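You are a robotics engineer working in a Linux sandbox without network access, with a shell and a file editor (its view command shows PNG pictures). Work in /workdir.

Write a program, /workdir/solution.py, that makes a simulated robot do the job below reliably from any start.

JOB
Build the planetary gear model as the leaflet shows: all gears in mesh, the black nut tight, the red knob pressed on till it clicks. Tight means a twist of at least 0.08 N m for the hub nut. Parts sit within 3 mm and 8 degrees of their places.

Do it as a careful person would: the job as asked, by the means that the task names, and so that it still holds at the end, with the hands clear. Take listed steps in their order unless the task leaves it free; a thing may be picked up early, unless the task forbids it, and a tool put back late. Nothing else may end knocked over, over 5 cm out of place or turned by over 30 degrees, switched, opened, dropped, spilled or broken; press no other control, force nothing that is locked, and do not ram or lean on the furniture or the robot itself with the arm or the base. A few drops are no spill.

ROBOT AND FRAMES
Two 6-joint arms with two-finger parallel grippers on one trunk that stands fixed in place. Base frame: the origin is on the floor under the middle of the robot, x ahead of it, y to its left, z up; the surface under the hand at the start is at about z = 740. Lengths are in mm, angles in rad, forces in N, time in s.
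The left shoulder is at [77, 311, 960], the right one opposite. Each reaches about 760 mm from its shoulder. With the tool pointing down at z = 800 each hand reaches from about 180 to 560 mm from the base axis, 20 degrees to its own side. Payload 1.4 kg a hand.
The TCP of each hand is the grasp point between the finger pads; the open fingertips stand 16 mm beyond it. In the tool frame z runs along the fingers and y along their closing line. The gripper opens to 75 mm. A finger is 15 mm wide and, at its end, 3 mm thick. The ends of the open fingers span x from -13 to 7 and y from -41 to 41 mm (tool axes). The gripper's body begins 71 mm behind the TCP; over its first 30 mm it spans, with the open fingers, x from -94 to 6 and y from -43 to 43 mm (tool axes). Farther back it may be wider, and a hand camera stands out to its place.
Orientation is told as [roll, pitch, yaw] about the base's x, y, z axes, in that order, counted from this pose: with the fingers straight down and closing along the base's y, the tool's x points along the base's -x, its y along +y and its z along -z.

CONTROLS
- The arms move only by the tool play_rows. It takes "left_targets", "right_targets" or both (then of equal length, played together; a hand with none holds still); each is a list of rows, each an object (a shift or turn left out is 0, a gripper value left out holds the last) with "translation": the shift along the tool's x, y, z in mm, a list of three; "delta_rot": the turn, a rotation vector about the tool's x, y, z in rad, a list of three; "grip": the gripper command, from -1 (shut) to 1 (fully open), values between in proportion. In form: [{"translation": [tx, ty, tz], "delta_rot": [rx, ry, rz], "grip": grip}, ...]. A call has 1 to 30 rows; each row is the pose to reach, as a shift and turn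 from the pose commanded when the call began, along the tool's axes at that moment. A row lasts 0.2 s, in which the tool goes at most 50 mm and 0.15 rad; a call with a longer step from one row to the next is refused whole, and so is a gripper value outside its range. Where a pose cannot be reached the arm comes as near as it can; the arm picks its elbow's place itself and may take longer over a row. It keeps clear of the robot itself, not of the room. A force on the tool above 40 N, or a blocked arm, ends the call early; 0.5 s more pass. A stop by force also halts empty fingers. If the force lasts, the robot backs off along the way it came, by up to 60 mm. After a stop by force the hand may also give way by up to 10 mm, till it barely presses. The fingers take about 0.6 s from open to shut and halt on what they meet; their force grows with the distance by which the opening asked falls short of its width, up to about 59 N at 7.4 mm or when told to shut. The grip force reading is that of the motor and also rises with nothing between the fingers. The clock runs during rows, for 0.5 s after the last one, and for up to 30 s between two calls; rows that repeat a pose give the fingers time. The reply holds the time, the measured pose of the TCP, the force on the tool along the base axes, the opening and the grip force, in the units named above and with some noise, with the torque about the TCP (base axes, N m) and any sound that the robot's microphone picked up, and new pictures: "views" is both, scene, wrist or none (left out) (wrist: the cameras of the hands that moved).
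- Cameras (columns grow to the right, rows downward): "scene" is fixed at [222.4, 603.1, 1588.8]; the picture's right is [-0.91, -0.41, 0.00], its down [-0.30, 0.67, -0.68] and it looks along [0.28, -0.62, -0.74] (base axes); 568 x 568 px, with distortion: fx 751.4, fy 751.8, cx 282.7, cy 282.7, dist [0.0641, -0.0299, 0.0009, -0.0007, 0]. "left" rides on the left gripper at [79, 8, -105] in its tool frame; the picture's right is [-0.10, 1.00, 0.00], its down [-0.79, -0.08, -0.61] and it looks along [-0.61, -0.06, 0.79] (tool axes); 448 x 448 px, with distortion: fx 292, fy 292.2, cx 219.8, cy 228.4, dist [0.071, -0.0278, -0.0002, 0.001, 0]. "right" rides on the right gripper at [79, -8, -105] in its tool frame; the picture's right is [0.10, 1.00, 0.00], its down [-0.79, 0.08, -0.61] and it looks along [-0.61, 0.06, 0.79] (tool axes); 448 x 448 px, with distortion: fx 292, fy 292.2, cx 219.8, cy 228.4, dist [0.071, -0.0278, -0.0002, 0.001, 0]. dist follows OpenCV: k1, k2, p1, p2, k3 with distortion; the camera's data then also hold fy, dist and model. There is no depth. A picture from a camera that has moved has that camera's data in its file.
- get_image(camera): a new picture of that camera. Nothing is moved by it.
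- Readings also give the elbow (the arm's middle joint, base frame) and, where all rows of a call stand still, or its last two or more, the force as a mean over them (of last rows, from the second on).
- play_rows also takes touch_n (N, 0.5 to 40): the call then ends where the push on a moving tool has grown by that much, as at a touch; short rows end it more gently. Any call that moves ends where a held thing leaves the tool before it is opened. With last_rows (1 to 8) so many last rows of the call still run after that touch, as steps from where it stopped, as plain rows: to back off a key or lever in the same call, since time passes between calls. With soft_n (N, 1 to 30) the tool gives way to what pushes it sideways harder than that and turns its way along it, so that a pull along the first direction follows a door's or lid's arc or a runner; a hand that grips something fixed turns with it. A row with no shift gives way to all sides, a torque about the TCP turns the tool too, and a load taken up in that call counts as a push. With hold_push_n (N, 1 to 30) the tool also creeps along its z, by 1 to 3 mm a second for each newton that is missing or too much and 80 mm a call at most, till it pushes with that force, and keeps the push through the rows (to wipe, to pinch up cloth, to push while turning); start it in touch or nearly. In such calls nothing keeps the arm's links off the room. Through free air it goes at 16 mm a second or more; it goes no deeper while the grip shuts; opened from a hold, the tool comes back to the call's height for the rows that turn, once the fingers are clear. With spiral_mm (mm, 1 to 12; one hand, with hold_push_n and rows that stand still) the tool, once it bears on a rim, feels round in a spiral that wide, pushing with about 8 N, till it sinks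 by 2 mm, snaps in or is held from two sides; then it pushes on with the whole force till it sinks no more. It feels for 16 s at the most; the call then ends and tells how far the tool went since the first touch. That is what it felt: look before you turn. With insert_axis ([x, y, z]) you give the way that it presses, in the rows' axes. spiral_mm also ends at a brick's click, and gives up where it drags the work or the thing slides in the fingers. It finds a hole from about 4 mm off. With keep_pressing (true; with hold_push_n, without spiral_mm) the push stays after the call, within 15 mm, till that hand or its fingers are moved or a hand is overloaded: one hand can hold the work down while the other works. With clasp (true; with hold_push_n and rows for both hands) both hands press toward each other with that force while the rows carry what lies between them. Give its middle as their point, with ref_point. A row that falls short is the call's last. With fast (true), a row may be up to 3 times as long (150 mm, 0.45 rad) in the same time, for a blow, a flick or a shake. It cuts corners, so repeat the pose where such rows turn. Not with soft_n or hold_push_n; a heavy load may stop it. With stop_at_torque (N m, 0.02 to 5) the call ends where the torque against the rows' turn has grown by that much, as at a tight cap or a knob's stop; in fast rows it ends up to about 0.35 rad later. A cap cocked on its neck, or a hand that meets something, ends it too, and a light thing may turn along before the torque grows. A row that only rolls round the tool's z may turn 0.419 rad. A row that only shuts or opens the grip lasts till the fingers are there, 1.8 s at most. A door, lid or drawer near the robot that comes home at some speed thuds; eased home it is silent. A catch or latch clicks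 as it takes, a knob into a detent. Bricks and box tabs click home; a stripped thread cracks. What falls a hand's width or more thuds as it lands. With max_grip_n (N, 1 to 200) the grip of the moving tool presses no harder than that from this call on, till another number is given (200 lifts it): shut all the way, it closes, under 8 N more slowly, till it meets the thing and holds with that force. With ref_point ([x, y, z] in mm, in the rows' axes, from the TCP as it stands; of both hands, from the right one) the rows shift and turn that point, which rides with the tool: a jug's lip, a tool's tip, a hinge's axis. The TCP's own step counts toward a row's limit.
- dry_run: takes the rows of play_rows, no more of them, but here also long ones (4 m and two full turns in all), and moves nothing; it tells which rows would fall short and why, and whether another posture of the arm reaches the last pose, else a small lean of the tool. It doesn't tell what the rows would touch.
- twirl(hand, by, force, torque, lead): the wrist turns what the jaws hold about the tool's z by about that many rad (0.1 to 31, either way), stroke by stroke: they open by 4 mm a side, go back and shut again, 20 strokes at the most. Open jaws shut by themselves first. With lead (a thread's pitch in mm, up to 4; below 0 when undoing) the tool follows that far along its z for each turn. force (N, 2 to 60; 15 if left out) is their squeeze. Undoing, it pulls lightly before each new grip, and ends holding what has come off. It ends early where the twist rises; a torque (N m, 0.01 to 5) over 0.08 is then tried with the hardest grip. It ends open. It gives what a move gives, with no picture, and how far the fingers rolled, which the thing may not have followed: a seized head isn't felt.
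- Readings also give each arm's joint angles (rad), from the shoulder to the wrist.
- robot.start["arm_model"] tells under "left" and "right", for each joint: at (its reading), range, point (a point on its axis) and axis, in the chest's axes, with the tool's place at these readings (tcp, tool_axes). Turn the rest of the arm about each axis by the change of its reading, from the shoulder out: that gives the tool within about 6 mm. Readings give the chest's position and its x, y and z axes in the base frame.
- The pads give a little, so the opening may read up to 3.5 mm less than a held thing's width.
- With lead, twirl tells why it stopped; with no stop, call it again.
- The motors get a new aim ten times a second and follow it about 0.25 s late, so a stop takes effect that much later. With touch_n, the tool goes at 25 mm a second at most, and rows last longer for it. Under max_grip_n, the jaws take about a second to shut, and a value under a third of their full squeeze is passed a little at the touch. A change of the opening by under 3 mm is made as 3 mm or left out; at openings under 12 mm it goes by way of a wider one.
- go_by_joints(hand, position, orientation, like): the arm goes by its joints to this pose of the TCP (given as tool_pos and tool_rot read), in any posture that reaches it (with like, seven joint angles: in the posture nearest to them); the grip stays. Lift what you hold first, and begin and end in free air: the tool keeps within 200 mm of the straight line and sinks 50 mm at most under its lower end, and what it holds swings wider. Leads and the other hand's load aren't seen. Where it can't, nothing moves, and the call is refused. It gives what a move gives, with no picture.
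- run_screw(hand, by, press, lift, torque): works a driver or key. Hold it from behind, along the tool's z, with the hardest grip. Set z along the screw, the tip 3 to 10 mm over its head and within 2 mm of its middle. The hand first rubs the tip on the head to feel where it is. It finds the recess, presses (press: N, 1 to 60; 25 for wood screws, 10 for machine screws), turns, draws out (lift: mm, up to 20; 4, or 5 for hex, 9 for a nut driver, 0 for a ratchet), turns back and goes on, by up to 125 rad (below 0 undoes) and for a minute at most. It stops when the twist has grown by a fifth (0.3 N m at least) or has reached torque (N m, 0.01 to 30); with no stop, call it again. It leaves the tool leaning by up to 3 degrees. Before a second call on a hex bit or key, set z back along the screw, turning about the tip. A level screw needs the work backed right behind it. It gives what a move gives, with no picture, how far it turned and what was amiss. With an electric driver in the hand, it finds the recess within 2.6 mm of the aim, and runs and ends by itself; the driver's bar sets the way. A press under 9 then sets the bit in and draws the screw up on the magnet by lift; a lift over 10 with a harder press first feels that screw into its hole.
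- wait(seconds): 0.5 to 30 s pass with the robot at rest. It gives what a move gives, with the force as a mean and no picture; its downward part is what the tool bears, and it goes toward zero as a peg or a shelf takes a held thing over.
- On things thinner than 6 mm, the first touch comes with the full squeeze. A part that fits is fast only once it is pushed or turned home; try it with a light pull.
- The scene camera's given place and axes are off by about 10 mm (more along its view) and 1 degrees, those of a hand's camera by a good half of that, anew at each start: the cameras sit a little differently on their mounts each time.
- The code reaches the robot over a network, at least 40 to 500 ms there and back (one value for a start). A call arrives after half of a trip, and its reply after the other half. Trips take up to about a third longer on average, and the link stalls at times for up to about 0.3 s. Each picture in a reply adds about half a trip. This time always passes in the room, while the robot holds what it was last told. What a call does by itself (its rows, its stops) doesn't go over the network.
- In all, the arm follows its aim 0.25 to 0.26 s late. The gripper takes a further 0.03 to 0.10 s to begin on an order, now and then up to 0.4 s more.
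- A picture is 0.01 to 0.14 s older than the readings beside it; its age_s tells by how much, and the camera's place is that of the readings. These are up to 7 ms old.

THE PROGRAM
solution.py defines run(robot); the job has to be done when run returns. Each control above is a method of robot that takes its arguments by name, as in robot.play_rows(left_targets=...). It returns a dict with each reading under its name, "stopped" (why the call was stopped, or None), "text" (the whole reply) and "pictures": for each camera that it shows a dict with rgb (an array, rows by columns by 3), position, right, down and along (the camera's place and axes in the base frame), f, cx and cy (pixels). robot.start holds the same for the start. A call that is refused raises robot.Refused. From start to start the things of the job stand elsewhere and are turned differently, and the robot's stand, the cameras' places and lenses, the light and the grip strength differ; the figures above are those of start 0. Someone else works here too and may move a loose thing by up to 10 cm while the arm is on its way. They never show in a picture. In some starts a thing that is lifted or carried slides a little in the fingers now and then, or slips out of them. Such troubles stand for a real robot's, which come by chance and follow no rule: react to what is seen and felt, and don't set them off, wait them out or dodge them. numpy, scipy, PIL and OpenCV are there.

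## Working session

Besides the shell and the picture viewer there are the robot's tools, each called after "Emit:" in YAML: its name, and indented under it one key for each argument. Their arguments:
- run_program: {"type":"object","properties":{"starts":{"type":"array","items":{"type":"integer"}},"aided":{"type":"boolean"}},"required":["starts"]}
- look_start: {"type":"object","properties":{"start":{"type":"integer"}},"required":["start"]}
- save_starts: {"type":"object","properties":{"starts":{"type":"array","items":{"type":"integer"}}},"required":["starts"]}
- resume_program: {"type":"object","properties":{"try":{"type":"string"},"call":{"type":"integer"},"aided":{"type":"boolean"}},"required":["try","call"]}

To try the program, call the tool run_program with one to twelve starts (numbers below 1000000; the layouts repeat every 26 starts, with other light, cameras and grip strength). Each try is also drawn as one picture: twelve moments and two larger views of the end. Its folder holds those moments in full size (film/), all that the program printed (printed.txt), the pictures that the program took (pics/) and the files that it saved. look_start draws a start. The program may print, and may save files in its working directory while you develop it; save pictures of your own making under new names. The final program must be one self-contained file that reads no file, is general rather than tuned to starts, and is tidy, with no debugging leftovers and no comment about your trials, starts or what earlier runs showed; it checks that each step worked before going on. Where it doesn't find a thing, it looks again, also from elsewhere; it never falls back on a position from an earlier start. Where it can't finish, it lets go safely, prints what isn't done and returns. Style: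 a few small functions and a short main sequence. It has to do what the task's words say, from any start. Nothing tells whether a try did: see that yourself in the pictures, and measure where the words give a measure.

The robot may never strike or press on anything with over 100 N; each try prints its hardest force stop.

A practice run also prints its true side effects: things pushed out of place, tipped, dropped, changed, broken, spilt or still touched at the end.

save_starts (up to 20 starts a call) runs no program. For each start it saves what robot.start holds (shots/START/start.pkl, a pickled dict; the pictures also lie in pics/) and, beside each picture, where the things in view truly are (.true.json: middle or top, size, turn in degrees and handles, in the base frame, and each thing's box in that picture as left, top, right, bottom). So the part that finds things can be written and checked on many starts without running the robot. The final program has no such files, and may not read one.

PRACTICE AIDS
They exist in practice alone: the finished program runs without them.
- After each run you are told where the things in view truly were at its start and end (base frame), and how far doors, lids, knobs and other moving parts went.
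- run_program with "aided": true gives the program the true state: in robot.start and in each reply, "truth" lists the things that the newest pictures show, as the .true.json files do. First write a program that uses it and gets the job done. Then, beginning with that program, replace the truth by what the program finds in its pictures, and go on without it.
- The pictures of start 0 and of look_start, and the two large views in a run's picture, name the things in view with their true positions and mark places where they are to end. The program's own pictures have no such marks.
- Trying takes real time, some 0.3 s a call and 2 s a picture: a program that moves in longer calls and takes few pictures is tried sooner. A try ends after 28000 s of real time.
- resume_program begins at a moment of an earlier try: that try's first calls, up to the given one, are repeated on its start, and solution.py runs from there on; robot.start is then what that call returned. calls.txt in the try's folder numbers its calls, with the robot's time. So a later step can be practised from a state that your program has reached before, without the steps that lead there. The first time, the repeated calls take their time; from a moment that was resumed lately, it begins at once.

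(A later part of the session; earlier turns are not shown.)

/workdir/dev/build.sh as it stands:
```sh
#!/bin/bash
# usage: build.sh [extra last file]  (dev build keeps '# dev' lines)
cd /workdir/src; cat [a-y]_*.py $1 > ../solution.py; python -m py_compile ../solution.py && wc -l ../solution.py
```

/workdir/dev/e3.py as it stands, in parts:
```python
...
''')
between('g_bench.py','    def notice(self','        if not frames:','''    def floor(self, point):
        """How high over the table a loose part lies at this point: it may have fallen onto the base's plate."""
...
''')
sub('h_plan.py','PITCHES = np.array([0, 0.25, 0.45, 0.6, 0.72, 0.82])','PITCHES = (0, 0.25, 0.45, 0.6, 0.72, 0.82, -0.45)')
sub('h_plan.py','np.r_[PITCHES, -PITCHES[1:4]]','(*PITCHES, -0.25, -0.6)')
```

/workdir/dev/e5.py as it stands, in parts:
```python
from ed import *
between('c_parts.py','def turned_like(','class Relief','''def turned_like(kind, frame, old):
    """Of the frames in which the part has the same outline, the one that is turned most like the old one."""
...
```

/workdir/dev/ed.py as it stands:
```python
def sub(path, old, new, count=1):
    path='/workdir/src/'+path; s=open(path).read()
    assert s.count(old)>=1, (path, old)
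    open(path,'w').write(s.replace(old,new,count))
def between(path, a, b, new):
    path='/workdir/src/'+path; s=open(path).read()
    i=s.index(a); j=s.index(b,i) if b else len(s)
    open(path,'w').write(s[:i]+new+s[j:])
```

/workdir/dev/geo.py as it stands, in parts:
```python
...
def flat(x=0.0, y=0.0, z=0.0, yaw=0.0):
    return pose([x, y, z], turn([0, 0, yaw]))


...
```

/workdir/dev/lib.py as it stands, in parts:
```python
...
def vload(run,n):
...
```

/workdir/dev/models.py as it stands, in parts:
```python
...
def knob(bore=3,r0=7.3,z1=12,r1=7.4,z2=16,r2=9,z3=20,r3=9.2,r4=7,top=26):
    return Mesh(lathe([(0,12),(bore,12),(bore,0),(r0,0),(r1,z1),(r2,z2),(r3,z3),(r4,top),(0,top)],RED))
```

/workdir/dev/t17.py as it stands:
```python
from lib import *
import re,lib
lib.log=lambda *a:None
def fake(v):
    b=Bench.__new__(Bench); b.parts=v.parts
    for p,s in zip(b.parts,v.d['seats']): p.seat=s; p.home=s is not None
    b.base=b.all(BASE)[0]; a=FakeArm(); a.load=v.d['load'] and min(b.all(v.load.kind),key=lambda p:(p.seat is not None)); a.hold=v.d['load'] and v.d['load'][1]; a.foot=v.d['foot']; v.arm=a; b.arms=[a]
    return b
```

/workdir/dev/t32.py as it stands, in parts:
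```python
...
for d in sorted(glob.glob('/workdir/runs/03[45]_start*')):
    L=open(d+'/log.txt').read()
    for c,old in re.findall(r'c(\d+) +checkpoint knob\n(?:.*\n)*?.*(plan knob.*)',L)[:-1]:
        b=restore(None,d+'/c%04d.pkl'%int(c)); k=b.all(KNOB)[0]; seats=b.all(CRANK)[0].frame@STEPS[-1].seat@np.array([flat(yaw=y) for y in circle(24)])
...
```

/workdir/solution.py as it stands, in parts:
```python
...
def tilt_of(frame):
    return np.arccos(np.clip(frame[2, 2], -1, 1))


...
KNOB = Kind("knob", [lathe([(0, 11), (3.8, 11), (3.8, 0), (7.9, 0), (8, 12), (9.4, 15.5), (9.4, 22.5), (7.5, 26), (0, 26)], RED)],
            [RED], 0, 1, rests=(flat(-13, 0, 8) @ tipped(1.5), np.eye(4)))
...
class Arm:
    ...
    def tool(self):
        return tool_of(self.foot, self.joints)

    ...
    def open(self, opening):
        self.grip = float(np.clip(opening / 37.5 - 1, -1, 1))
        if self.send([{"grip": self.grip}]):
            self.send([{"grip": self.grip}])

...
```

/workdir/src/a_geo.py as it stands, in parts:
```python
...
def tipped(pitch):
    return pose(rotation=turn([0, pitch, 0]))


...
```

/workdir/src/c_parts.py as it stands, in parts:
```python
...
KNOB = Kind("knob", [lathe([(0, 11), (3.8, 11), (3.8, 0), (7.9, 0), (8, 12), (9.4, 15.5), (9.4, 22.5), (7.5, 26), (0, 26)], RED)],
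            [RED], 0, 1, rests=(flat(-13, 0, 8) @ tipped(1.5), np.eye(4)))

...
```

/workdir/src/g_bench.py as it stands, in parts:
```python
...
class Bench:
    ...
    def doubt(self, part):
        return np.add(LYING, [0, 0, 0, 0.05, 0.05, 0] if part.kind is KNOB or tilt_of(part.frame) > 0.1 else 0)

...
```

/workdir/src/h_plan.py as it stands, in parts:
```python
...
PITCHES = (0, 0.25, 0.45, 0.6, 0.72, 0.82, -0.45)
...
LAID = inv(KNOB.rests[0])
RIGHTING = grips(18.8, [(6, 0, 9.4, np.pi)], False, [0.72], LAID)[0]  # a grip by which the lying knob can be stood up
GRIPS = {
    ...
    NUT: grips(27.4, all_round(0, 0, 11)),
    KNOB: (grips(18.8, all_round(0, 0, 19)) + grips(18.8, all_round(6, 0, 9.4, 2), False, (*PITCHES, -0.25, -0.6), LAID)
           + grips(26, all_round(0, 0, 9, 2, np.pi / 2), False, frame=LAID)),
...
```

View /workdir/view/a.png

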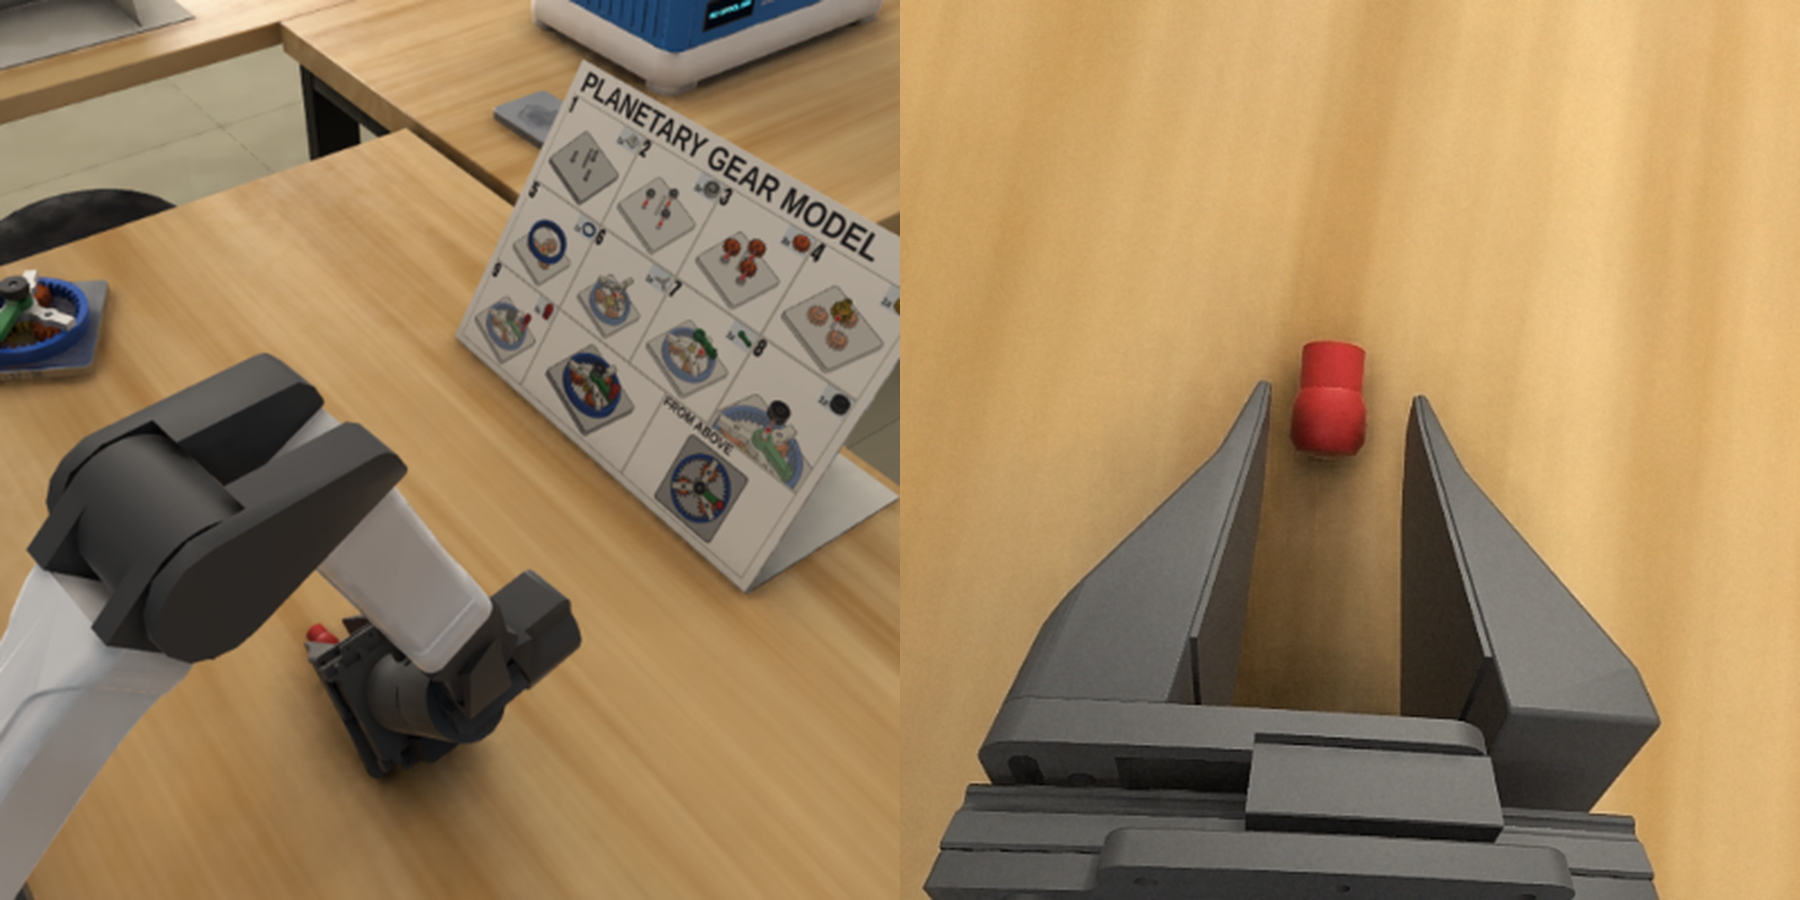

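```bash
cd /workdir/runs; cat 0*/log.txt | grep "noticed.* knob" | grep -o "tilt [0-9]*" | sort | uniq -c; cd ../dev; ./build.sh; cat > t34.py <<'E'
from t17 import *
import glob
for d in sorted(glob.glob('/workdir/runs/035_start*')):
    run=d.split('/')[-1]; L=open(d+'/log.txt').read(); L=L[L.index('checkpoint knob'):]
    out=[]
    for n,t in re.findall(r'noticed (\d+) knob.*tilt (\d+)',L):
        v=vload(run,int(n)+1); k=[p for p in v.parts if p.kind is KNOB][0]
        w=vload(run,int(n))
        out.append('%s:%.0f(%.1f)'%(t,np.degrees(tilt_of(k.frame)),w.tool[2,0]))
    print(run[-2:],' '.join(out))
E
DEVLIB=1 python t34.py; cp solution_036.py ../solution.py
```

```text
     89 tilt 0
    243 tilt 90
1767 ../solution.py
88 90:91(-0.7) 90:90(-0.7) 0:1(0.0) 0:1(0.0)
89 90:90(0.1) 90:91(0.1) 90:91(-0.6) 90:91(-0.7) 0:1(0.0) 0:1(0.0)
90 90:91(-0.1) 90:91(-0.1) 90:91(-0.6) 90:91(-0.7) 0:0(-0.0) 0:1(0.0)
91 90:91(-0.8) 90:90(-0.8) 0:1(0.0) 0:1(-0.0)
92 90:87(0.6) 90:87(0.7) 0:0(0.0) 0:1(0.0)
93 90:90(-0.2) 90:91(-0.2) 90:91(-0.0) 90:90(-0.1) 90:91(-0.6) 90:83(-0.7) 90:88(0.0) 90:88(0.6) 0:1(0.0) 0:1(0.0)
94 90:90(0.1) 90:91(0.1) 90:90(0.0) 90:89(0.1) 90:90(0.1) 90:85(0.5) 90:86(0.5) 0:1(0.0) 0:1(0.0)
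95 90:86(0.0) 90:86(0.6) 0:1(0.0) 0:0(0.0)
96 90:90(-0.7) 90:86(-0.7) 0:1(0.0) 0:2(0.0)
97 90:84(0.6) 90:86(0.5) 0:1(-0.0) 0:1(0.0)
98 90:86(0.6) 90:85(0.6) 0:1(-0.2) 0:1(-0.2)
99 90:91(-0.6) 90:86(-0.4) 90:90(-0.6) 90:90(-0.7) 0:1(-0.0) 0:1(0.0)
```

```bash
cd /workdir/dev; rm -rf src_bak_036; cp -r ../src src_bak_036; for d in ../runs/03[45]*; do awk '/checkpoint knob/{p=1} p' $d/log.txt | grep -E "plan knob|sink|put " | awk '/plan/{match($0,/tilt [0-9.]+/); t=substr($0,RSTART,RLENGTH)} /sink/{s=$0; sub(/.*sink /,"",s); sub(/\].*/,"]",s)} /put/{p=$0; sub(/.*put /,"",p); print t, s, p}'; done | sort | awk '$2>0.4'; python - <<'E'
from ed import *
sub('c_parts.py','flat(-13, 0, 8) @ tipped(1.5)','flat(-13, 0, 9.2) @ tipped(np.pi / 2)')
sub('g_bench.py','if part.kind is KNOB or tilt_of(part.frame) > 0.1 else 0','if 0.1 < tilt_of(part.frame) < 1 else 0')
sub('h_plan.py','False, [0.72], LAID','False, [0.82], LAID')
sub('h_plan.py','(*PITCHES, -0.25, -0.6)','(*PITCHES, 0.87, -0.25, -0.64)')
E
./build.sh; cd ..; DEVLIB=1 timeout 570 python dev/tp.py > /tmp/tp2.txt 2>&1; grep -c . /tmp/tp2.txt; grep -E "FAIL|LOOP" /tmp/tp2.txt; grep -o "kn:[^ ]*" /tmp/tp2.txt | awk '{n=gsub(/>/,">"); c[n]++} END{for(k in c) print k, c[k]}'; grep -o "kn:[^ ]*" /tmp/tp2.txt | tr '\n' ' '
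```

```text
tilt 0.45 [-2.6 -0.9 -0.4] [-0.7 -2.   0.2 -0.  -0.  -0. ]
tilt 0.57 [-1.3  0.7 -2. ] [-2.  -2.6  0.4 -0.   0.  -0. ]
tilt 0.59 [ 0.3  1.6 -6. ] [ 0.6 -1.4 -0.2 -0.  -0.   0. ]
tilt 0.60 [0.  0.5 0.5] [-4.4  0.4 -0.8 -0.   0.  -0. ]
tilt 0.61 [ 0.3 -1.  -1.2] [ 1.4 -1.8  3.  -0.  -0.  -0. ]
tilt 0.62 [-1.4 -0.2 -1.6] [-2.9 -6.  -1.8 -0.   0.   0. ]
tilt 0.63 [-0.3 -0.5  0.1] [-1.6 -3.4 -0.2 -0.   0.  -0. ]
tilt 0.64 [ 1.  -0.4  1.4] [-1.9 -0.7  2.4  0.   0.  -0. ]
tilt 0.67 [0.1 0.7 0.4] [-2.5 -3.2 -0.6 -0.   0.   0. ]
tilt 0.68 [-0.4  0.8 -0.3] [ 1.9 -0.3 -0.3  0.  -0.  -0. ]
tilt 0.70 [-0.1  0.5 -1.8] [-5.3 -7.1 -3.2 -0.   0.   0. ]
tilt 0.70 [0.  0.3 1.1] [-3.1 -4.8 -1.  -0.   0.   0. ]
tilt 0.72 [-0.1  0.8 -3.6] [-4.1 -1.7  0.3 -0.   0.  -0. ]
tilt 0.79 [ 0.5  0.4 -0.3] [-1.7  0.2 -0.5  0.  -0.  -0. ]
tilt 0.79 [ 0.6 -1.2 -0.6] [ 0.6  0.8 -0.9 -0.  -0.   0. ]
tilt 0.79 [ 1.9 -0.7  0.2] [ 0.5  0.5 -0.8  0.  -0.   0. ]
tilt 0.80 [ 0.3 -0.5 -1. ] [-0.9 -1.9 -5.5  0.  -0.  -0. ]
tilt 0.80 [ 0.3 -1.  -0.6] [ 0.8 -1.5 -1.8 -0.  -0.  -0. ]
tilt 0.80 [ 1.  -0.2 -0.7] [ 0.4  1.   0.5 -0.   0.   0. ]
tilt 0.80 [ 1.  -1.3 -0.3] [ 0.2  1.9 -1.6 -0.  -0.   0. ]
tilt 0.80 [ 1.3  0.9 -0.6] [ 0.4  0.7 -4.1  0.  -0.   0. ]
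tilt 0.80 [ 1.4 -0.7 -0.4] [ 3.6 -1.9  0.7 -0.  -0.   0. ]
tilt 0.80 [ 1.8 -1.2 -0.8] [-0.6  0.7  1.8  0.  -0.   0. ]
tilt 0.80 [ 1.9  0.3 -1.5] [ 0.1 -1.5 -2.1  0.  -0.  -0. ]
tilt 0.81 [ 0.6 -1.   0. ] [-0.3  0.4 -2.6 -0.  -0.   0. ]
tilt 0.90 [ 2.5 -0.  -0.1] [-0.5  1.  -1.8  0.  -0.   0. ]
1767 ../solution.py
52
2 34
3 14
4 4
kn:R0>0R8>8R3>3 kn:R6>9R0>0 kn:R8>8R0>0 kn:R8>8R0>0 kn:R0>0R9>7R0>0 kn:R0>0R9>7R0>0 kn:R6>9L0>0 kn:L8>8L0>0 kn:R6>9L0>0 kn:R9>7L0>0 kn:R9>7R0>0 kn:R9>7R0>0 kn:R8>8L0>0 kn:R3>3L8>8L0>0 kn:L9>7R0>0 kn:L9>7R0>0 kn:R9>7L0>0 kn:R6>9L0>0 kn:R6>9L0>0 kn:R0>0L8>8L0>0 kn:R6>9R0>0 kn:R8>8R0>0 kn:R8>8L0>0 kn:R6>9L0>0 kn:R9>7L0>0 kn:R0>0L8>8L0>0 kn:L3>3L8>8L0>0 kn:L0>0L6>9L0>0 kn:L9>7L0>0 kn:R9>7L0>0 kn:R8>8R0>0 kn:R8>8R0>0 kn:R8>8R0>0 kn:R0>0R8>8R0>0 kn:R9>7R0>0 kn:R0>0R0>0R8>8R0>0 kn:L0>0R8>8R0>0 kn:L0>0R8>8R0>0 kn:R8>8R0>0 kn:R8>8R0>0 kn:R6>9R0>0 kn:R8>8R0>0 kn:R5>5R0>0R8>8R0>0 kn:R5>5R8>8R0>0 kn:R8>8L0>0 kn:L8>8L0>0 kn:L9>7R0>0 kn:R0>0R8>8R0>0 kn:R0>0R0>0R8>8R0>0 kn:R0>0R0>0R8>8R0>0 kn:R0>0R8>8R0>0 kn:R8>8R0>0 
```

```bash
cd /workdir && ls && ls dev src runs | head -120 && cat dev/build.sh dev/release.sh && du -sh . && wc -l solution.py dev/solution_036.py && diff -r src dev/src_bak_036
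```

```text
__pycache__
dev
pics
runs
shots
solution.py
src
start0
view
dev:
ba_011_start0.pkl
ba_011_start1.pkl
ba_011_start12.pkl
ba_011_start22.pkl
ba_012_start0.pkl
ba_012_start12.pkl
ba_012_start22.pkl
base.py
build.sh
e2.py
e3.py
ed.py
exp1.py
exp2.py
exp3.py
exp4.py
exp5.py
exp6.py
fit_base.pkl
fit_bearing.pkl
fit_crank.pkl
fit_keeper.pkl
fit_knob.pkl
fit_nut.pkl
fit_planet.pkl
fit_ring.pkl
fit_sun.pkl
geo.py
handeye.pkl
kin.py
lib.py
m1.py
m2.py
m3.py
ma.py
mb.py
mb2.py
mc.py
meas.py
mf.py
mf2.py
mf3.py
mg.py
mh.py
mk.py
mn.py
mn2.py
models.py
mounts.pkl
mr.py
release.sh
see.py
show.py
sol_028.py
solution_036.py
src_bak_034
src_bak_036
steps.py
t1.py
t17.py
t2.py
t25.py
t26.py
t27.py
t28.py
t29.py
t30.py
t31.py
t32.py
t33.py
t34.py
tb.py
tf.py
tp.py

runs:
002_start1
004_start0
005_start0
006_start0
007_start0
007_start1
008_start0
010_start12
010_start22
010_start24
011_start0
011_start1
011_start12
011_start22
012_start0
012_start12
012_start22
013_start2
013_start3
014_start3
014_start4
015_start4
016_start15
016_start3
016_start4
017_start15
017_start3
017_start4
018_start3
019_start3
020_start3
021_start3
022_start10
022_start13
022_start17
022_start22
022_start5
022_start8
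023_start22
024_start10
024_start11
024_start15
024_start17
#!/bin/bash
# usage: build.sh [extra last file]  (dev build keeps '# dev' lines)
cd /workdir/src; cat [a-y]_*.py $1 > ../solution.py; python -m py_compile ../solution.py && wc -l ../solution.py
#!/bin/bash
cd /workdir/src; cat [a-j]_*.py y_main.py | grep -v '# dev$' > ../solution.py; python -m py_compile ../solution.py && wc -l ../solution.py
5.4G	.
  1767 solution.py
  1693 dev/solution_036.py
  3460 total
diff -r src/c_parts.py dev/src_bak_036/c_parts.py
69c69
<             [RED], 0, 1, rests=(flat(-13, 0, 9.2) @ tipped(np.pi / 2), np.eye(4)))
---
>             [RED], 0, 1, rests=(flat(-13, 0, 8) @ tipped(1.5), np.eye(4)))
diff -r src/g_bench.py dev/src_bak_036/g_bench.py
253c253
<         return np.add(LYING, [0, 0, 0, 0.05, 0.05, 0] if 0.1 < tilt_of(part.frame) < 1 else 0)
---
>         return np.add(LYING, [0, 0, 0, 0.05, 0.05, 0] if part.kind is KNOB or tilt_of(part.frame) > 0.1 else 0)
diff -r src/h_plan.py dev/src_bak_036/h_plan.py
20c20
< RIGHTING = grips(18.8, [(6, 0, 9.4, np.pi)], False, [0.82], LAID)[0]  # a grip by which the lying knob can be stood up
---
> RIGHTING = grips(18.8, [(6, 0, 9.4, np.pi)], False, [0.72], LAID)[0]  # a grip by which the lying knob can be stood up
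32c32
<     KNOB: (grips(18.8, all_round(0, 0, 19)) + grips(18.8, all_round(6, 0, 9.4, 2), False, (*PITCHES, 0.87, -0.25, -0.64), LAID)
---
>     KNOB: (grips(18.8, all_round(0, 0, 19)) + grips(18.8, all_round(6, 0, 9.4, 2), False, (*PITCHES, -0.25, -0.6), LAID)
```

```bash
cd /workdir && find runs -name 'v*.pkl' -delete; du -sh runs shots pics; dev/release.sh && grep -n -E "# dev|truth|pickle|open\(" solution.py | head; sed -n 1,140p solution.py
```

```text
3.7G	runs
114M	shots
4.0K	pics
1693 ../solution.py
684:    def open(self, opening):
875:            arm.open(75)
883:        arm.open(75)
909:        arm.open(75)
1278:    arm.open(0)
1305:    arm.open(0)
1308:        arm.open(grip.width + PLAY)
1322:        arm.open(grip.width + PLAY)
1365:    arm.open(min(arm.opening + 10, 75))
1398:            arm.open(0)
"""Builds the planetary gear model: every part is found, gripped, lined up and checked by the hand cameras."""
from collections import namedtuple
from contextlib import suppress
from copy import copy
from functools import cached_property, lru_cache, partial
from itertools import product

import cv2
import numpy as np
from scipy import ndimage
from scipy.optimize import least_squares
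from scipy.spatial.transform import Rotation


# ---------------------------------------------------------------- frames (4 x 4 matrices; mm and rad)

def turn(vector):
    return cv2.Rodrigues(np.array(vector, float))[0]


def turn_of(frame):
    return Rotation.from_matrix(frame[:3, :3]).as_rotvec()


def pose(position=(0, 0, 0), rotation=np.eye(3)):
    frame = np.eye(4)
    frame[:3, :3], frame[:3, 3] = rotation, position
    return frame


def flat(x=0.0, y=0.0, z=0.0, yaw=0.0):
    return pose([x, y, z], turn([0, 0, yaw]))


def tipped(pitch):
    return pose(rotation=turn([0, pitch, 0]))


def inv(frame):
    return pose(-frame[:3, :3].T @ frame[:3, 3], frame[:3, :3].T)


def carry(frame, points):
    return np.asarray(points, float) @ frame[:3, :3].T + frame[:3, 3]


def nudged(frame, step):
    """The frame shifted by step[:3] and turned about its own origin by step[3:], both in outer axes."""
    return pose(frame[:3, 3] + step[:3], turn(step[3:]) @ frame[:3, :3])


def gap(start, end):
    """The step that nudges start onto end."""
    return np.r_[end[:3, 3] - start[:3, 3], turn_of(end[:3, :3] @ start[:3, :3].T)]


def raised(frame, height):
    return flat(z=height) @ frame


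def yaw_of(frame):
    return np.arctan2(frame[1, 0], frame[0, 0])


def tilt_of(frame):
    return np.arccos(np.clip(frame[2, 2], -1, 1))


def wrap(angle, period=2 * np.pi):
    return (angle + period / 2) % period - period / 2


def length(vector):
    return np.linalg.norm(vector, axis=-1)


def unit(vector):
    return vector / np.maximum(length(vector), 1e-9)[..., None]


def circle(count, period=2 * np.pi):
    return np.arange(count) * period / count


# ---------------------------------------------------------------- shapes

WOOD, GREY, WHITE, BLACK, ORANGE, YELLOW, BLUE, GREEN, RED, STEEL = range(10)


class Mesh:
    """Quads and their edges, from stacks of closed loops. A solid is (loops, paint of each band)."""

    def __init__(self, *solids):
        quads, paints, ends, sides, count = [], [], [], [], 0
        for loops, paint in solids:
            bands, size = len(loops) - 1, loops.shape[1]
            ahead = np.roll(loops, -1, 1)
            index = count + np.arange(bands * size).reshape(bands, size)
            quads.append(np.stack([loops[:-1], ahead[:-1], ahead[1:], loops[1:]], 2).reshape(-1, 4, 3))
            paints.append(np.repeat(np.broadcast_to(paint, bands), size))
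            for far, beside in (ahead[:-1], np.roll(index, 1, 0)), (loops[1:], np.roll(index, 1, 1)):
                ends.append(np.stack([loops[:-1], far], 2).reshape(-1, 2, 3))
                sides.append(np.stack([index, beside], 2).reshape(-1, 2))
            count += bands * size
        self.solids = solids
        self.quads, self.paints = np.concatenate(quads), np.concatenate(paints)
        self.ends, self.sides = np.concatenate(ends), np.concatenate(sides)
        self.normals = unit(np.cross(self.quads[:, 2] - self.quads[:, 0], self.quads[:, 3] - self.quads[:, 1]))
        one, other = self.sides.T
        self.sharp = ((self.normals[one] * self.normals[other]).sum(1) < 0.8) | (self.paints[one] != self.paints[other])


def joined(placed):
    return Mesh(*[(carry(frame, loops), paint) for mesh, frame in placed for loops, paint in mesh.solids])


def lathe(profile, paint, at=(0, 0), count=36):
    """A turned solid from (radius, z) pairs: out along the bottom, up, and in along the top.
    A negative radius stands for a hexagon of that half width."""
    angles = circle(count)
    loops = []
    for radius, z in profile:
        radii = radius if radius >= 0 else -radius / np.cos(wrap(angles - np.pi / 6, np.pi / 3))
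        loops.append(np.c_[at[0] + radii * np.cos(angles), at[1] + radii * np.sin(angles), np.full(count, z)])
    return np.array(loops), paint


def stack(sections, paint, yaw=0.0):
    """A solid from (convex outline, z) sections, bottom first."""
    loops = [np.c_[outline, np.full(len(outline), z)] for outline, z in sections]
    lids = [np.tile(loop.mean(0), (len(loop), 1)) for loop in (loops[0], loops[-1])]
    return carry(flat(yaw=yaw), [lids[0], *loops, lids[1]]), paint


def slab(outline, bottom, top, paint, yaw=0.0):
    return stack([(outline, bottom), (outline, top)], paint, yaw)


def mirrored(*half):
    """A whole outline from its half at y > 0, given in order of rising x."""
```

Emit:
run_program:
  starts: [112,113,114,115,116,117,118,119,120,121,122,127]

```text
start 112: the program ran to its end; ended at 1648 s after 812 calls; force stops 0; side effects: none; picture: runs/038_start112/film.png
truly, at the start (base frame, mm): gear base middle [529.0, -158.0, 772.0], turned -18.0 degrees; ball bearing middle [460.0, 112.0, 755.0], turned -90.0 degrees; planet gear middle [386.0, 59.0, 748.0], turned 172.0 degrees; ball bearing middle [460.0, 60.0, 755.0], turned -90.0 degrees; planet gear middle [502.0, 239.0, 748.0], turned 125.0 degrees; ball bearing middle [460.0, 8.0, 755.0], turned -90.0 degrees; planet gear middle [685.0, -23.0, 748.0], turned 74.0 degrees; sun gear middle [365.0, -68.0, 758.0], turned 110.0 degrees; ring gear middle [587.0, -361.0, 747.0], turned -1.0 degrees; three-armed keeper middle [560.0, 109.0, 744.0], turned 75.0 degrees; crank arm middle [377.0, -229.0, 750.0], turned -40.0 degrees; hub nut middle [451.0, -290.0, 747.0], turned -155.0 degrees; crank knob middle [417.0, -438.0, 749.0], turned 122.0 degrees
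truly, at the end (base frame, mm): gear base middle [331.0, 197.0, 772.0], turned 33.0 degrees; planet gear middle [311.0, 228.0, 763.0], turned -72.0 degrees; planet gear middle [314.0, 165.0, 763.0], turned 46.0 degrees; planet gear middle [367.0, 199.0, 763.0], turned 169.0 degrees; sun gear middle [331.0, 197.0, 772.0], turned 106.0 degrees; ring gear middle [330.0, 197.0, 761.0], turned 118.0 degrees; three-armed keeper middle [325.0, 186.0, 775.0], turned 153.0 degrees; crank arm middle [354.0, 191.0, 790.0], turned -14.0 degrees; hub nut middle [331.0, 197.0, 799.0], turned -79.0 degrees; crank knob middle [382.0, 184.0, 802.0], turned -105.0 degrees
The twist on the nut has risen by 0.48 N m.
The model is built.

start 113: the program ran to its end; ended at 1791 s after 818 calls; force stops 0; side effects: none; picture: runs/038_start113/film.png
truly, at the start (base frame, mm): gear base middle [607.0, -52.0, 772.0], turned -13.0 degrees; ball bearing middle [460.0, 162.0, 755.0], turned -90.0 degrees; planet gear middle [353.0, 239.0, 748.0], turned -137.0 degrees; ball bearing middle [460.0, 110.0, 755.0], turned -90.0 degrees; planet gear middle [424.0, -11.0, 748.0], turned -24.0 degrees; ball bearing middle [460.0, 58.0, 755.0], turned -90.0 degrees; planet gear middle [453.0, -225.0, 748.0], turned 61.0 degrees; sun gear middle [292.0, 20.0, 758.0], turned 48.0 degrees; ring gear middle [578.0, -320.0, 747.0], turned -71.0 degrees; three-armed keeper middle [660.0, 161.0, 744.0], turned 84.0 degrees; crank arm middle [616.0, -194.0, 750.0], turned 1.0 degrees; hub nut middle [422.0, -127.0, 747.0], turned 164.0 degrees; crank knob middle [421.0, -347.0, 749.0], turned 88.0 degrees
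truly, at the end (base frame, mm): gear base middle [347.0, -495.0, 772.0], turned -89.0 degrees; planet gear middle [329.0, -526.0, 763.0], turned 107.0 degrees; planet gear middle [328.0, -463.0, 763.0], turned -101.0 degrees; planet gear middle [383.0, -494.0, 763.0], turned 19.0 degrees; sun gear middle [347.0, -495.0, 772.0], turned -46.0 degrees; ring gear middle [347.0, -494.0, 761.0], turned -144.0 degrees; three-armed keeper middle [360.0, -494.0, 775.0], turned -90.0 degrees; crank arm middle [364.0, -512.0, 790.0], turned -45.0 degrees; hub nut middle [347.0, -495.0, 799.0], turned 119.0 degrees; crank knob middle [384.0, -532.0, 802.0], turned -107.0 degrees
The twist on the nut has risen by 0.35 N m.
The model is built.

start 114: the program ran to its end; ended at 774 s after 409 calls; force stops 0; side effects: none; picture: runs/038_start114/film.png
truly, at the start (base frame, mm): gear base middle [386.0, -43.0, 772.0], turned 106.0 degrees; ball bearing middle [460.0, 212.0, 755.0], turned -90.0 degrees; planet gear middle [511.0, 231.0, 748.0], turned 78.0 degrees; ball bearing middle [460.0, 160.0, 755.0], turned -90.0 degrees; planet gear middle [538.0, -58.0, 748.0], turned -12.0 degrees; ball bearing middle [458.0, 122.0, 752.0], turned -88.0 degrees; planet gear middle [752.0, 192.0, 748.0], turned -100.0 degrees; sun gear middle [370.0, 165.0, 758.0], turned -7.0 degrees; ring gear middle [612.0, -309.0, 747.0], turned 3.0 degrees; three-armed keeper middle [611.0, 179.0, 744.0], turned 90.0 degrees; crank arm middle [508.0, -217.0, 750.0], turned -100.0 degrees; hub nut middle [575.0, -209.0, 747.0], turned 107.0 degrees; crank knob middle [399.0, -290.0, 749.0], turned -49.0 degrees
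truly, at the end (base frame, mm): gear base middle [386.0, -43.0, 772.0], turned 106.0 degrees; ball bearing middle [394.0, -8.0, 759.0], turned -88.0 degrees; planet gear middle [511.0, 231.0, 748.0], turned 78.0 degrees; ball bearing middle [412.0, -68.0, 759.0], turned -119.0 degrees; planet gear middle [581.0, -109.0, 748.0], turned -10.0 degrees; ball bearing middle [351.0, -53.0, 759.0], turned -75.0 degrees; planet gear middle [752.0, 192.0, 748.0], turned -100.0 degrees; sun gear middle [370.0, 165.0, 758.0], turned -7.0 degrees; ring gear middle [612.0, -309.0, 747.0], turned 3.0 degrees; three-armed keeper middle [611.0, 179.0, 744.0], turned 90.0 degrees; crank arm middle [508.0, -217.0, 750.0], turned -100.0 degrees; hub nut middle [575.0, -209.0, 747.0], turned 107.0 degrees; crank knob middle [399.0, -290.0, 749.0], turned -49.0 degrees
Setback: the planet keeps moving
Setback: the planet keeps moving
Setback: the planet keeps moving
Setback: the planet keeps moving
Setback: the planet keeps moving
Setback: the planet keeps moving
Setback: the planet keeps moving
Setback: the planet keeps moving
Setback: the planet keeps moving
Setback: the planet keeps moving
Setback: the planet keeps moving
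Setback: the planet keeps moving
Stopped: the planet keeps moving. Not done: the planet put on, the planet put on, the planet put on, the sun put on, the ring put on, the keeper put on, the crank put on, the nut put on, the nut tightened, the knob put on

start 115: the program ran to its end; ended at 1854 s after 830 calls; force stops 0; side effects: none; picture: runs/038_start115/film.png
truly, at the start (base frame, mm): gear base middle [591.0, -135.0, 772.0], turned 130.0 degrees; ball bearing middle [460.0, 112.0, 755.0], turned -90.0 degrees; planet gear middle [352.0, 59.0, 748.0], turned -162.0 degrees; ball bearing middle [460.0, 60.0, 755.0], turned -90.0 degrees; planet gear middle [340.0, -51.0, 748.0], turned 67.0 degrees; ball bearing middle [460.0, 8.0, 755.0], turned -90.0 degrees; planet gear middle [519.0, 190.0, 748.0], turned -179.0 degrees; sun gear middle [730.0, 121.0, 758.0], turned 72.0 degrees; ring gear middle [581.0, -375.0, 747.0], turned -71.0 degrees; three-armed keeper middle [602.0, 80.0, 744.0], turned 90.0 degrees; crank arm middle [374.0, -392.0, 750.0], turned 118.0 degrees; hub nut middle [378.0, -154.0, 747.0], turned -117.0 degrees; crank knob middle [436.0, -360.0, 749.0], turned -171.0 degrees
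truly, at the end (base frame, mm): gear base middle [330.0, 214.0, 772.0], turned 150.0 degrees; planet gear middle [312.0, 183.0, 763.0], turned 164.0 degrees; planet gear middle [312.0, 246.0, 763.0], turned 74.0 degrees; planet gear middle [366.0, 214.0, 763.0], turned -134.0 degrees; sun gear middle [330.0, 214.0, 772.0], turned 16.0 degrees; ring gear middle [330.0, 215.0, 761.0], turned 45.0 degrees; three-armed keeper middle [324.0, 203.0, 775.0], turned 150.0 degrees; crank arm middle [312.0, 230.0, 790.0], turned 138.0 degrees; hub nut middle [330.0, 214.0, 799.0], turned -28.0 degrees; crank knob middle [290.0, 249.0, 802.0], turned 107.0 degrees
The twist on the nut has risen by 0.31 N m.
The model is built.

start 116: the program ran to its end; ended at 1705 s after 745 calls; force stops 0; side effects: none; picture: runs/038_start116/film.png
truly, at the start (base frame, mm): gear base middle [587.0, 63.0, 772.0], turned 6.0 degrees; ball bearing middle [460.0, 312.0, 755.0], turned -90.0 degrees; planet gear middle [597.0, 216.0, 748.0], turned -171.0 degrees; ball bearing middle [460.0, 260.0, 755.0], turned -90.0 degrees; planet gear middle [323.0, 230.0, 748.0], turned -169.0 degrees; ball bearing middle [460.0, 208.0, 755.0], turned -93.0 degrees; planet gear middle [528.0, 204.0, 748.0], turned -19.0 degrees; sun gear middle [381.0, 81.0, 758.0], turned 138.0 degrees; ring gear middle [549.0, -124.0, 747.0], turned -98.0 degrees; three-armed keeper middle [549.0, 372.0, 744.0], turned 102.0 degrees; crank arm middle [525.0, -288.0, 750.0], turned 63.0 degrees; hub nut middle [410.0, -174.0, 747.0], turned -3.0 degrees; crank knob middle [442.0, -10.0, 749.0], turned -137.0 degrees
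truly, at the end (base frame, mm): gear base middle [393.0, 477.0, 772.0], turned 60.0 degrees; planet gear middle [424.0, 494.0, 763.0], turned -136.0 degrees; planet gear middle [361.0, 494.0, 763.0], turned -46.0 degrees; planet gear middle [393.0, 440.0, 763.0], turned 15.0 degrees; sun gear middle [393.0, 477.0, 772.0], turned -163.0 degrees; ring gear middle [393.0, 476.0, 761.0], turned 5.0 degrees; three-armed keeper middle [381.0, 483.0, 775.0], turned 60.0 degrees; crank arm middle [370.0, 470.0, 790.0], turned -163.0 degrees; hub nut middle [393.0, 477.0, 799.0], turned -15.0 degrees; crank knob middle [342.0, 461.0, 802.0], turned -58.0 degrees
The twist on the nut has risen by 0.71 N m.
The model is built.

start 117: the program ran to its end; ended at 1785 s after 794 calls; force stops 0; side effects: none; picture: runs/038_start117/film.png
truly, at the start (base frame, mm): gear base middle [527.0, -44.0, 772.0], turned -77.0 degrees; ball bearing middle [461.0, 198.0, 752.0], turned -91.0 degrees; planet gear middle [321.0, -42.0, 748.0], turned 35.0 degrees; ball bearing middle [460.0, 160.0, 755.0], turned -90.0 degrees; planet gear middle [650.0, 125.0, 748.0], turned -104.0 degrees; ball bearing middle [460.0, 108.0, 755.0], turned -90.0 degrees; planet gear middle [451.0, 290.0, 748.0], turned -165.0 degrees; sun gear middle [658.0, 310.0, 758.0], turned -56.0 degrees; ring gear middle [432.0, -333.0, 747.0], turned -161.0 degrees; three-armed keeper middle [544.0, 190.0, 744.0], turned 87.0 degrees; crank arm middle [674.0, -38.0, 750.0], turned 117.0 degrees; hub nut middle [492.0, -205.0, 747.0], turned 99.0 degrees; crank knob middle [385.0, -83.0, 749.0], turned -11.0 degrees
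truly, at the end (base frame, mm): gear base middle [369.0, 437.0, 772.0], turned -28.0 degrees; planet gear middle [388.0, 406.0, 763.0], turned 47.0 degrees; planet gear middle [333.0, 436.0, 763.0], turned -102.0 degrees; planet gear middle [386.0, 469.0, 763.0], turned -163.0 degrees; sun gear middle [369.0, 437.0, 772.0], turned -42.0 degrees; ring gear middle [369.0, 437.0, 761.0], turned -23.0 degrees; three-armed keeper middle [356.0, 437.0, 775.0], turned 91.0 degrees; crank arm middle [347.0, 429.0, 790.0], turned -160.0 degrees; hub nut middle [369.0, 437.0, 799.0], turned -126.0 degrees; crank knob middle [319.0, 419.0, 802.0], turned 94.0 degrees
The twist on the nut has risen by 0.48 N m.
The model is built.

start 118: the program ran to its end; ended at 1442 s after 747 calls; force stops 0; side effects: none; picture: runs/038_start118/film.png
truly, at the start (base frame, mm): gear base middle [602.0, -103.0, 772.0], turned 35.0 degrees; ball bearing middle [460.0, 212.0, 755.0], turned -90.0 degrees; planet gear middle [413.0, 288.0, 748.0], turned 172.0 degrees; ball bearing middle [460.0, 160.0, 755.0], turned -90.0 degrees; planet gear middle [402.0, -176.0, 748.0], turned -102.0 degrees; ball bearing middle [460.0, 108.0, 755.0], turned -90.0 degrees; planet gear middle [427.0, -46.0, 748.0], turned 115.0 degrees; sun gear middle [305.0, 62.0, 758.0], turned -19.0 degrees; ring gear middle [436.0, -373.0, 747.0], turned 31.0 degrees; three-armed keeper middle [624.0, 262.0, 744.0], turned 109.0 degrees; crank arm middle [645.0, -308.0, 750.0], turned -116.0 degrees; hub nut middle [374.0, 26.0, 747.0], turned -96.0 degrees; crank knob middle [427.0, -237.0, 749.0], turned 110.0 degrees
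truly, at the end (base frame, mm): gear base middle [389.0, 437.0, 772.0], turned 151.0 degrees; planet gear middle [372.0, 405.0, 763.0], turned 107.0 degrees; planet gear middle [371.0, 468.0, 763.0], turned 46.0 degrees; planet gear middle [425.0, 437.0, 763.0], turned -74.0 degrees; sun gear middle [389.0, 437.0, 772.0], turned 44.0 degrees; ring gear middle [390.0, 437.0, 761.0], turned 106.0 degrees; three-armed keeper middle [383.0, 448.0, 775.0], turned 31.0 degrees; crank arm middle [407.0, 453.0, 790.0], turned 43.0 degrees; hub nut middle [389.0, 437.0, 799.0], turned -49.0 degrees; crank knob middle [428.0, 473.0, 802.0], turned -60.0 degrees
The twist on the nut has risen by 0.58 N m.
The model is built.

start 119: the program ran to its end; ended at 1683 s after 794 calls; force stops 0; side effects: none; picture: runs/038_start119/film.png
truly, at the start (base frame, mm): gear base middle [330.0, 13.0, 772.0], turned -133.0 degrees; ball bearing middle [460.0, 312.0, 755.0], turned -90.0 degrees; planet gear middle [349.0, 341.0, 748.0], turned -35.0 degrees; ball bearing middle [460.0, 260.0, 755.0], turned -90.0 degrees; planet gear middle [768.0, 349.0, 748.0], turned 148.0 degrees; ball bearing middle [460.0, 208.0, 755.0], turned -90.0 degrees; planet gear middle [303.0, 184.0, 748.0], turned -161.0 degrees; sun gear middle [625.0, 376.0, 758.0], turned -161.0 degrees; ring gear middle [646.0, -175.0, 747.0], turned -1.0 degrees; three-armed keeper middle [581.0, 221.0, 744.0], turned 99.0 degrees; crank arm middle [381.0, -135.0, 750.0], turned -169.0 degrees; hub nut middle [551.0, -49.0, 747.0], turned 133.0 degrees; crank knob middle [525.0, -224.0, 749.0], turned -174.0 degrees
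truly, at the end (base frame, mm): gear base middle [329.0, 13.0, 772.0], turned -141.0 degrees; planet gear middle [343.0, 46.0, 763.0], turned -130.0 degrees; planet gear middle [293.0, 7.0, 763.0], turned 81.0 degrees; planet gear middle [351.0, -16.0, 763.0], turned 172.0 degrees; sun gear middle [329.0, 13.0, 772.0], turned 175.0 degrees; ring gear middle [330.0, 13.0, 761.0], turned 62.0 degrees; three-armed keeper middle [334.0, 24.0, 775.0], turned -22.0 degrees; crank arm middle [315.0, -7.0, 790.0], turned -126.0 degrees; hub nut middle [329.0, 13.0, 799.0], turned 159.0 degrees; crank knob middle [298.0, -30.0, 802.0], turned -21.0 degrees
Setback: the fingers missed the base
The twist on the nut has risen by 0.50 N m.
The model is built.

start 120: the program ran to its end; ended at 1597 s after 763 calls; force stops 0; side effects: none; picture: runs/038_start120/film.png
truly, at the start (base frame, mm): gear base middle [551.0, -186.0, 772.0], turned -93.0 degrees; ball bearing middle [460.0, 112.0, 755.0], turned -90.0 degrees; planet gear middle [353.0, -98.0, 748.0], turned 114.0 degrees; ball bearing middle [460.0, 60.0, 755.0], turned -90.0 degrees; planet gear middle [674.0, -78.0, 748.0], turned 41.0 degrees; ball bearing middle [460.0, 8.0, 755.0], turned -90.0 degrees; planet gear middle [646.0, 188.0, 748.0], turned 150.0 degrees; sun gear middle [516.0, 201.0, 758.0], turned -43.0 degrees; ring gear middle [627.0, -426.0, 747.0], turned 79.0 degrees; three-armed keeper middle [566.0, 53.0, 744.0], turned 89.0 degrees; crank arm middle [392.0, -473.0, 750.0], turned -154.0 degrees; hub nut middle [383.0, -322.0, 747.0], turned 169.0 degrees; crank knob middle [415.0, -200.0, 749.0], turned 149.0 degrees
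truly, at the end (base frame, mm): gear base middle [330.0, 38.0, 772.0], turned 30.0 degrees; planet gear middle [312.0, 70.0, 763.0], turned 40.0 degrees; planet gear middle [366.0, 38.0, 763.0], turned 73.0 degrees; planet gear middle [312.0, 7.0, 763.0], turned 74.0 degrees; sun gear middle [329.0, 38.0, 772.0], turned -72.0 degrees; ring gear middle [331.0, 39.0, 761.0], turned -146.0 degrees; three-armed keeper middle [323.0, 49.0, 775.0], turned 30.0 degrees; crank arm middle [313.0, 21.0, 791.0], turned -132.0 degrees; hub nut middle [330.0, 38.0, 799.0], turned -133.0 degrees; crank knob middle [294.0, 0.0, 803.0], turned 95.0 degrees
The twist on the nut has risen by 0.50 N m.
The model is built.

start 121: the program ran to its end; ended at 3286 s after 1419 calls; force stops 0; side effects: none; picture: runs/038_start121/film.png
truly, at the start (base frame, mm): gear base middle [356.0, -206.0, 772.0], turned -2.0 degrees; ball bearing middle [460.0, 162.0, 755.0], turned -91.0 degrees; planet gear middle [761.0, 208.0, 748.0], turned -29.0 degrees; ball bearing middle [460.0, 110.0, 755.0], turned -90.0 degrees; planet gear middle [681.0, -45.0, 748.0], turned 145.0 degrees; ball bearing middle [460.0, 58.0, 755.0], turned -90.0 degrees; planet gear middle [391.0, 138.0, 748.0], turned 72.0 degrees; sun gear middle [534.0, 19.0, 758.0], turned -148.0 degrees; ring gear middle [559.0, -147.0, 747.0], turned 0.0 degrees; three-armed keeper middle [542.0, 150.0, 744.0], turned 86.0 degrees; crank arm middle [611.0, -403.0, 750.0], turned -115.0 degrees; hub nut middle [323.0, 48.0, 747.0], turned 57.0 degrees; crank knob middle [501.0, -314.0, 749.0], turned 101.0 degrees
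truly, at the end (base frame, mm): 
Setback: the planet doesn't go on
Setback: the planet doesn't go on
Setback: the planet doesn't go on
Setback: the planet doesn't go on
Setback: the planet doesn't go on
Setback: the planet doesn't go on
Setback: the planet doesn't go on
Setback: the planet doesn't go on
Setback: the planet doesn't go on
Setback: the planet doesn't go on
Stopped: the planet doesn't go on. Not done: the planet put on, the planet put on, the sun put on, the ring put on, the keeper put on, the crank put on, the nut put on, the nut tightened, the knob put on

start 122: the program ran to its end; ended at 1922 s after 849 calls; force stops 0; side effects: none; picture: runs/038_start122/film.png
truly, at the start (base frame, mm): gear base middle [455.0, -80.0, 772.0], turned -69.0 degrees; ball bearing middle [510.0, 262.0, 755.0], turned -90.0 degrees; planet gear middle [419.0, 102.0, 748.0], turned 34.0 degrees; ball bearing middle [510.0, 210.0, 755.0], turned -90.0 degrees; planet gear middle [547.0, 97.0, 748.0], turned -172.0 degrees; ball bearing middle [510.0, 158.0, 755.0], turned -90.0 degrees; planet gear middle [713.0, 410.0, 748.0], turned 154.0 degrees; sun gear middle [634.0, 21.0, 758.0], turned -14.0 degrees; ring gear middle [695.0, -100.0, 747.0], turned -91.0 degrees; three-armed keeper middle [658.0, 234.0, 744.0], turned 67.0 degrees; crank arm middle [305.0, -160.0, 750.0], turned -3.0 degrees; hub nut middle [521.0, -254.0, 747.0], turned -102.0 degrees; crank knob middle [486.0, 52.0, 749.0], turned 47.0 degrees
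truly, at the end (base frame, mm): gear base middle [464.0, -167.0, 772.0], turned -75.0 degrees; planet gear middle [499.0, -158.0, 763.0], turned -1.0 degrees; planet gear middle [439.0, -141.0, 763.0], turned 119.0 degrees; planet gear middle [455.0, -202.0, 763.0], turned -30.0 degrees; sun gear middle [465.0, -167.0, 772.0], turned -62.0 degrees; ring gear middle [465.0, -167.0, 761.0], turned -71.0 degrees; three-armed keeper middle [477.0, -163.0, 775.0], turned -75.0 degrees; crank arm middle [488.0, -168.0, 790.0], turned -3.0 degrees; hub nut middle [464.0, -167.0, 799.0], turned -27.0 degrees; crank knob middle [517.0, -170.0, 802.0], turned -153.0 degrees
Setback: stopped in row 5 (right hand): the held thing left the tool; the commanded pose is now the measured one
The twist on the nut has risen by 0.54 N m.
The model is built.

start 127: the program ran to its end; ended at 1649 s after 756 calls; force stops 0; side effects: none; picture: runs/038_start127/film.png
truly, at the start (base frame, mm): gear base middle [525.0, -2.0, 772.0], turned -94.0 degrees; ball bearing middle [460.0, 212.0, 755.0], turned -90.0 degrees; planet gear middle [641.0, 289.0, 748.0], turned 125.0 degrees; ball bearing middle [460.0, 160.0, 755.0], turned -90.0 degrees; planet gear middle [688.0, 0.0, 748.0], turned -124.0 degrees; ball bearing middle [460.0, 108.0, 755.0], turned -90.0 degrees; planet gear middle [335.0, 113.0, 748.0], turned -63.0 degrees; sun gear middle [501.0, 326.0, 758.0], turned 127.0 degrees; ring gear middle [576.0, -231.0, 747.0], turned 62.0 degrees; three-armed keeper middle [598.0, 174.0, 744.0], turned 92.0 degrees; crank arm middle [333.0, -104.0, 750.0], turned 157.0 degrees; hub nut middle [442.0, -151.0, 747.0], turned 145.0 degrees; crank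 knob middle [420.0, -95.0, 749.0], turned 94.0 degrees
truly, at the end (base frame, mm): gear base middle [370.0, 455.0, 772.0], turned -28.0 degrees; planet gear middle [387.0, 487.0, 763.0], turned 164.0 degrees; planet gear middle [389.0, 425.0, 763.0], turned -137.0 degrees; planet gear middle [334.0, 454.0, 763.0], turned -13.0 degrees; sun gear middle [370.0, 455.0, 772.0], turned 169.0 degrees; ring gear middle [371.0, 455.0, 761.0], turned -164.0 degrees; three-armed keeper middle [357.0, 455.0, 775.0], turned 92.0 degrees; crank arm middle [354.0, 438.0, 790.0], turned -133.0 degrees; hub nut middle [370.0, 455.0, 799.0], turned -78.0 degrees; crank knob middle [334.0, 416.0, 802.0], turned -75.0 degrees
The twist on the nut has risen by 0.42 N m.
The model is built.
```

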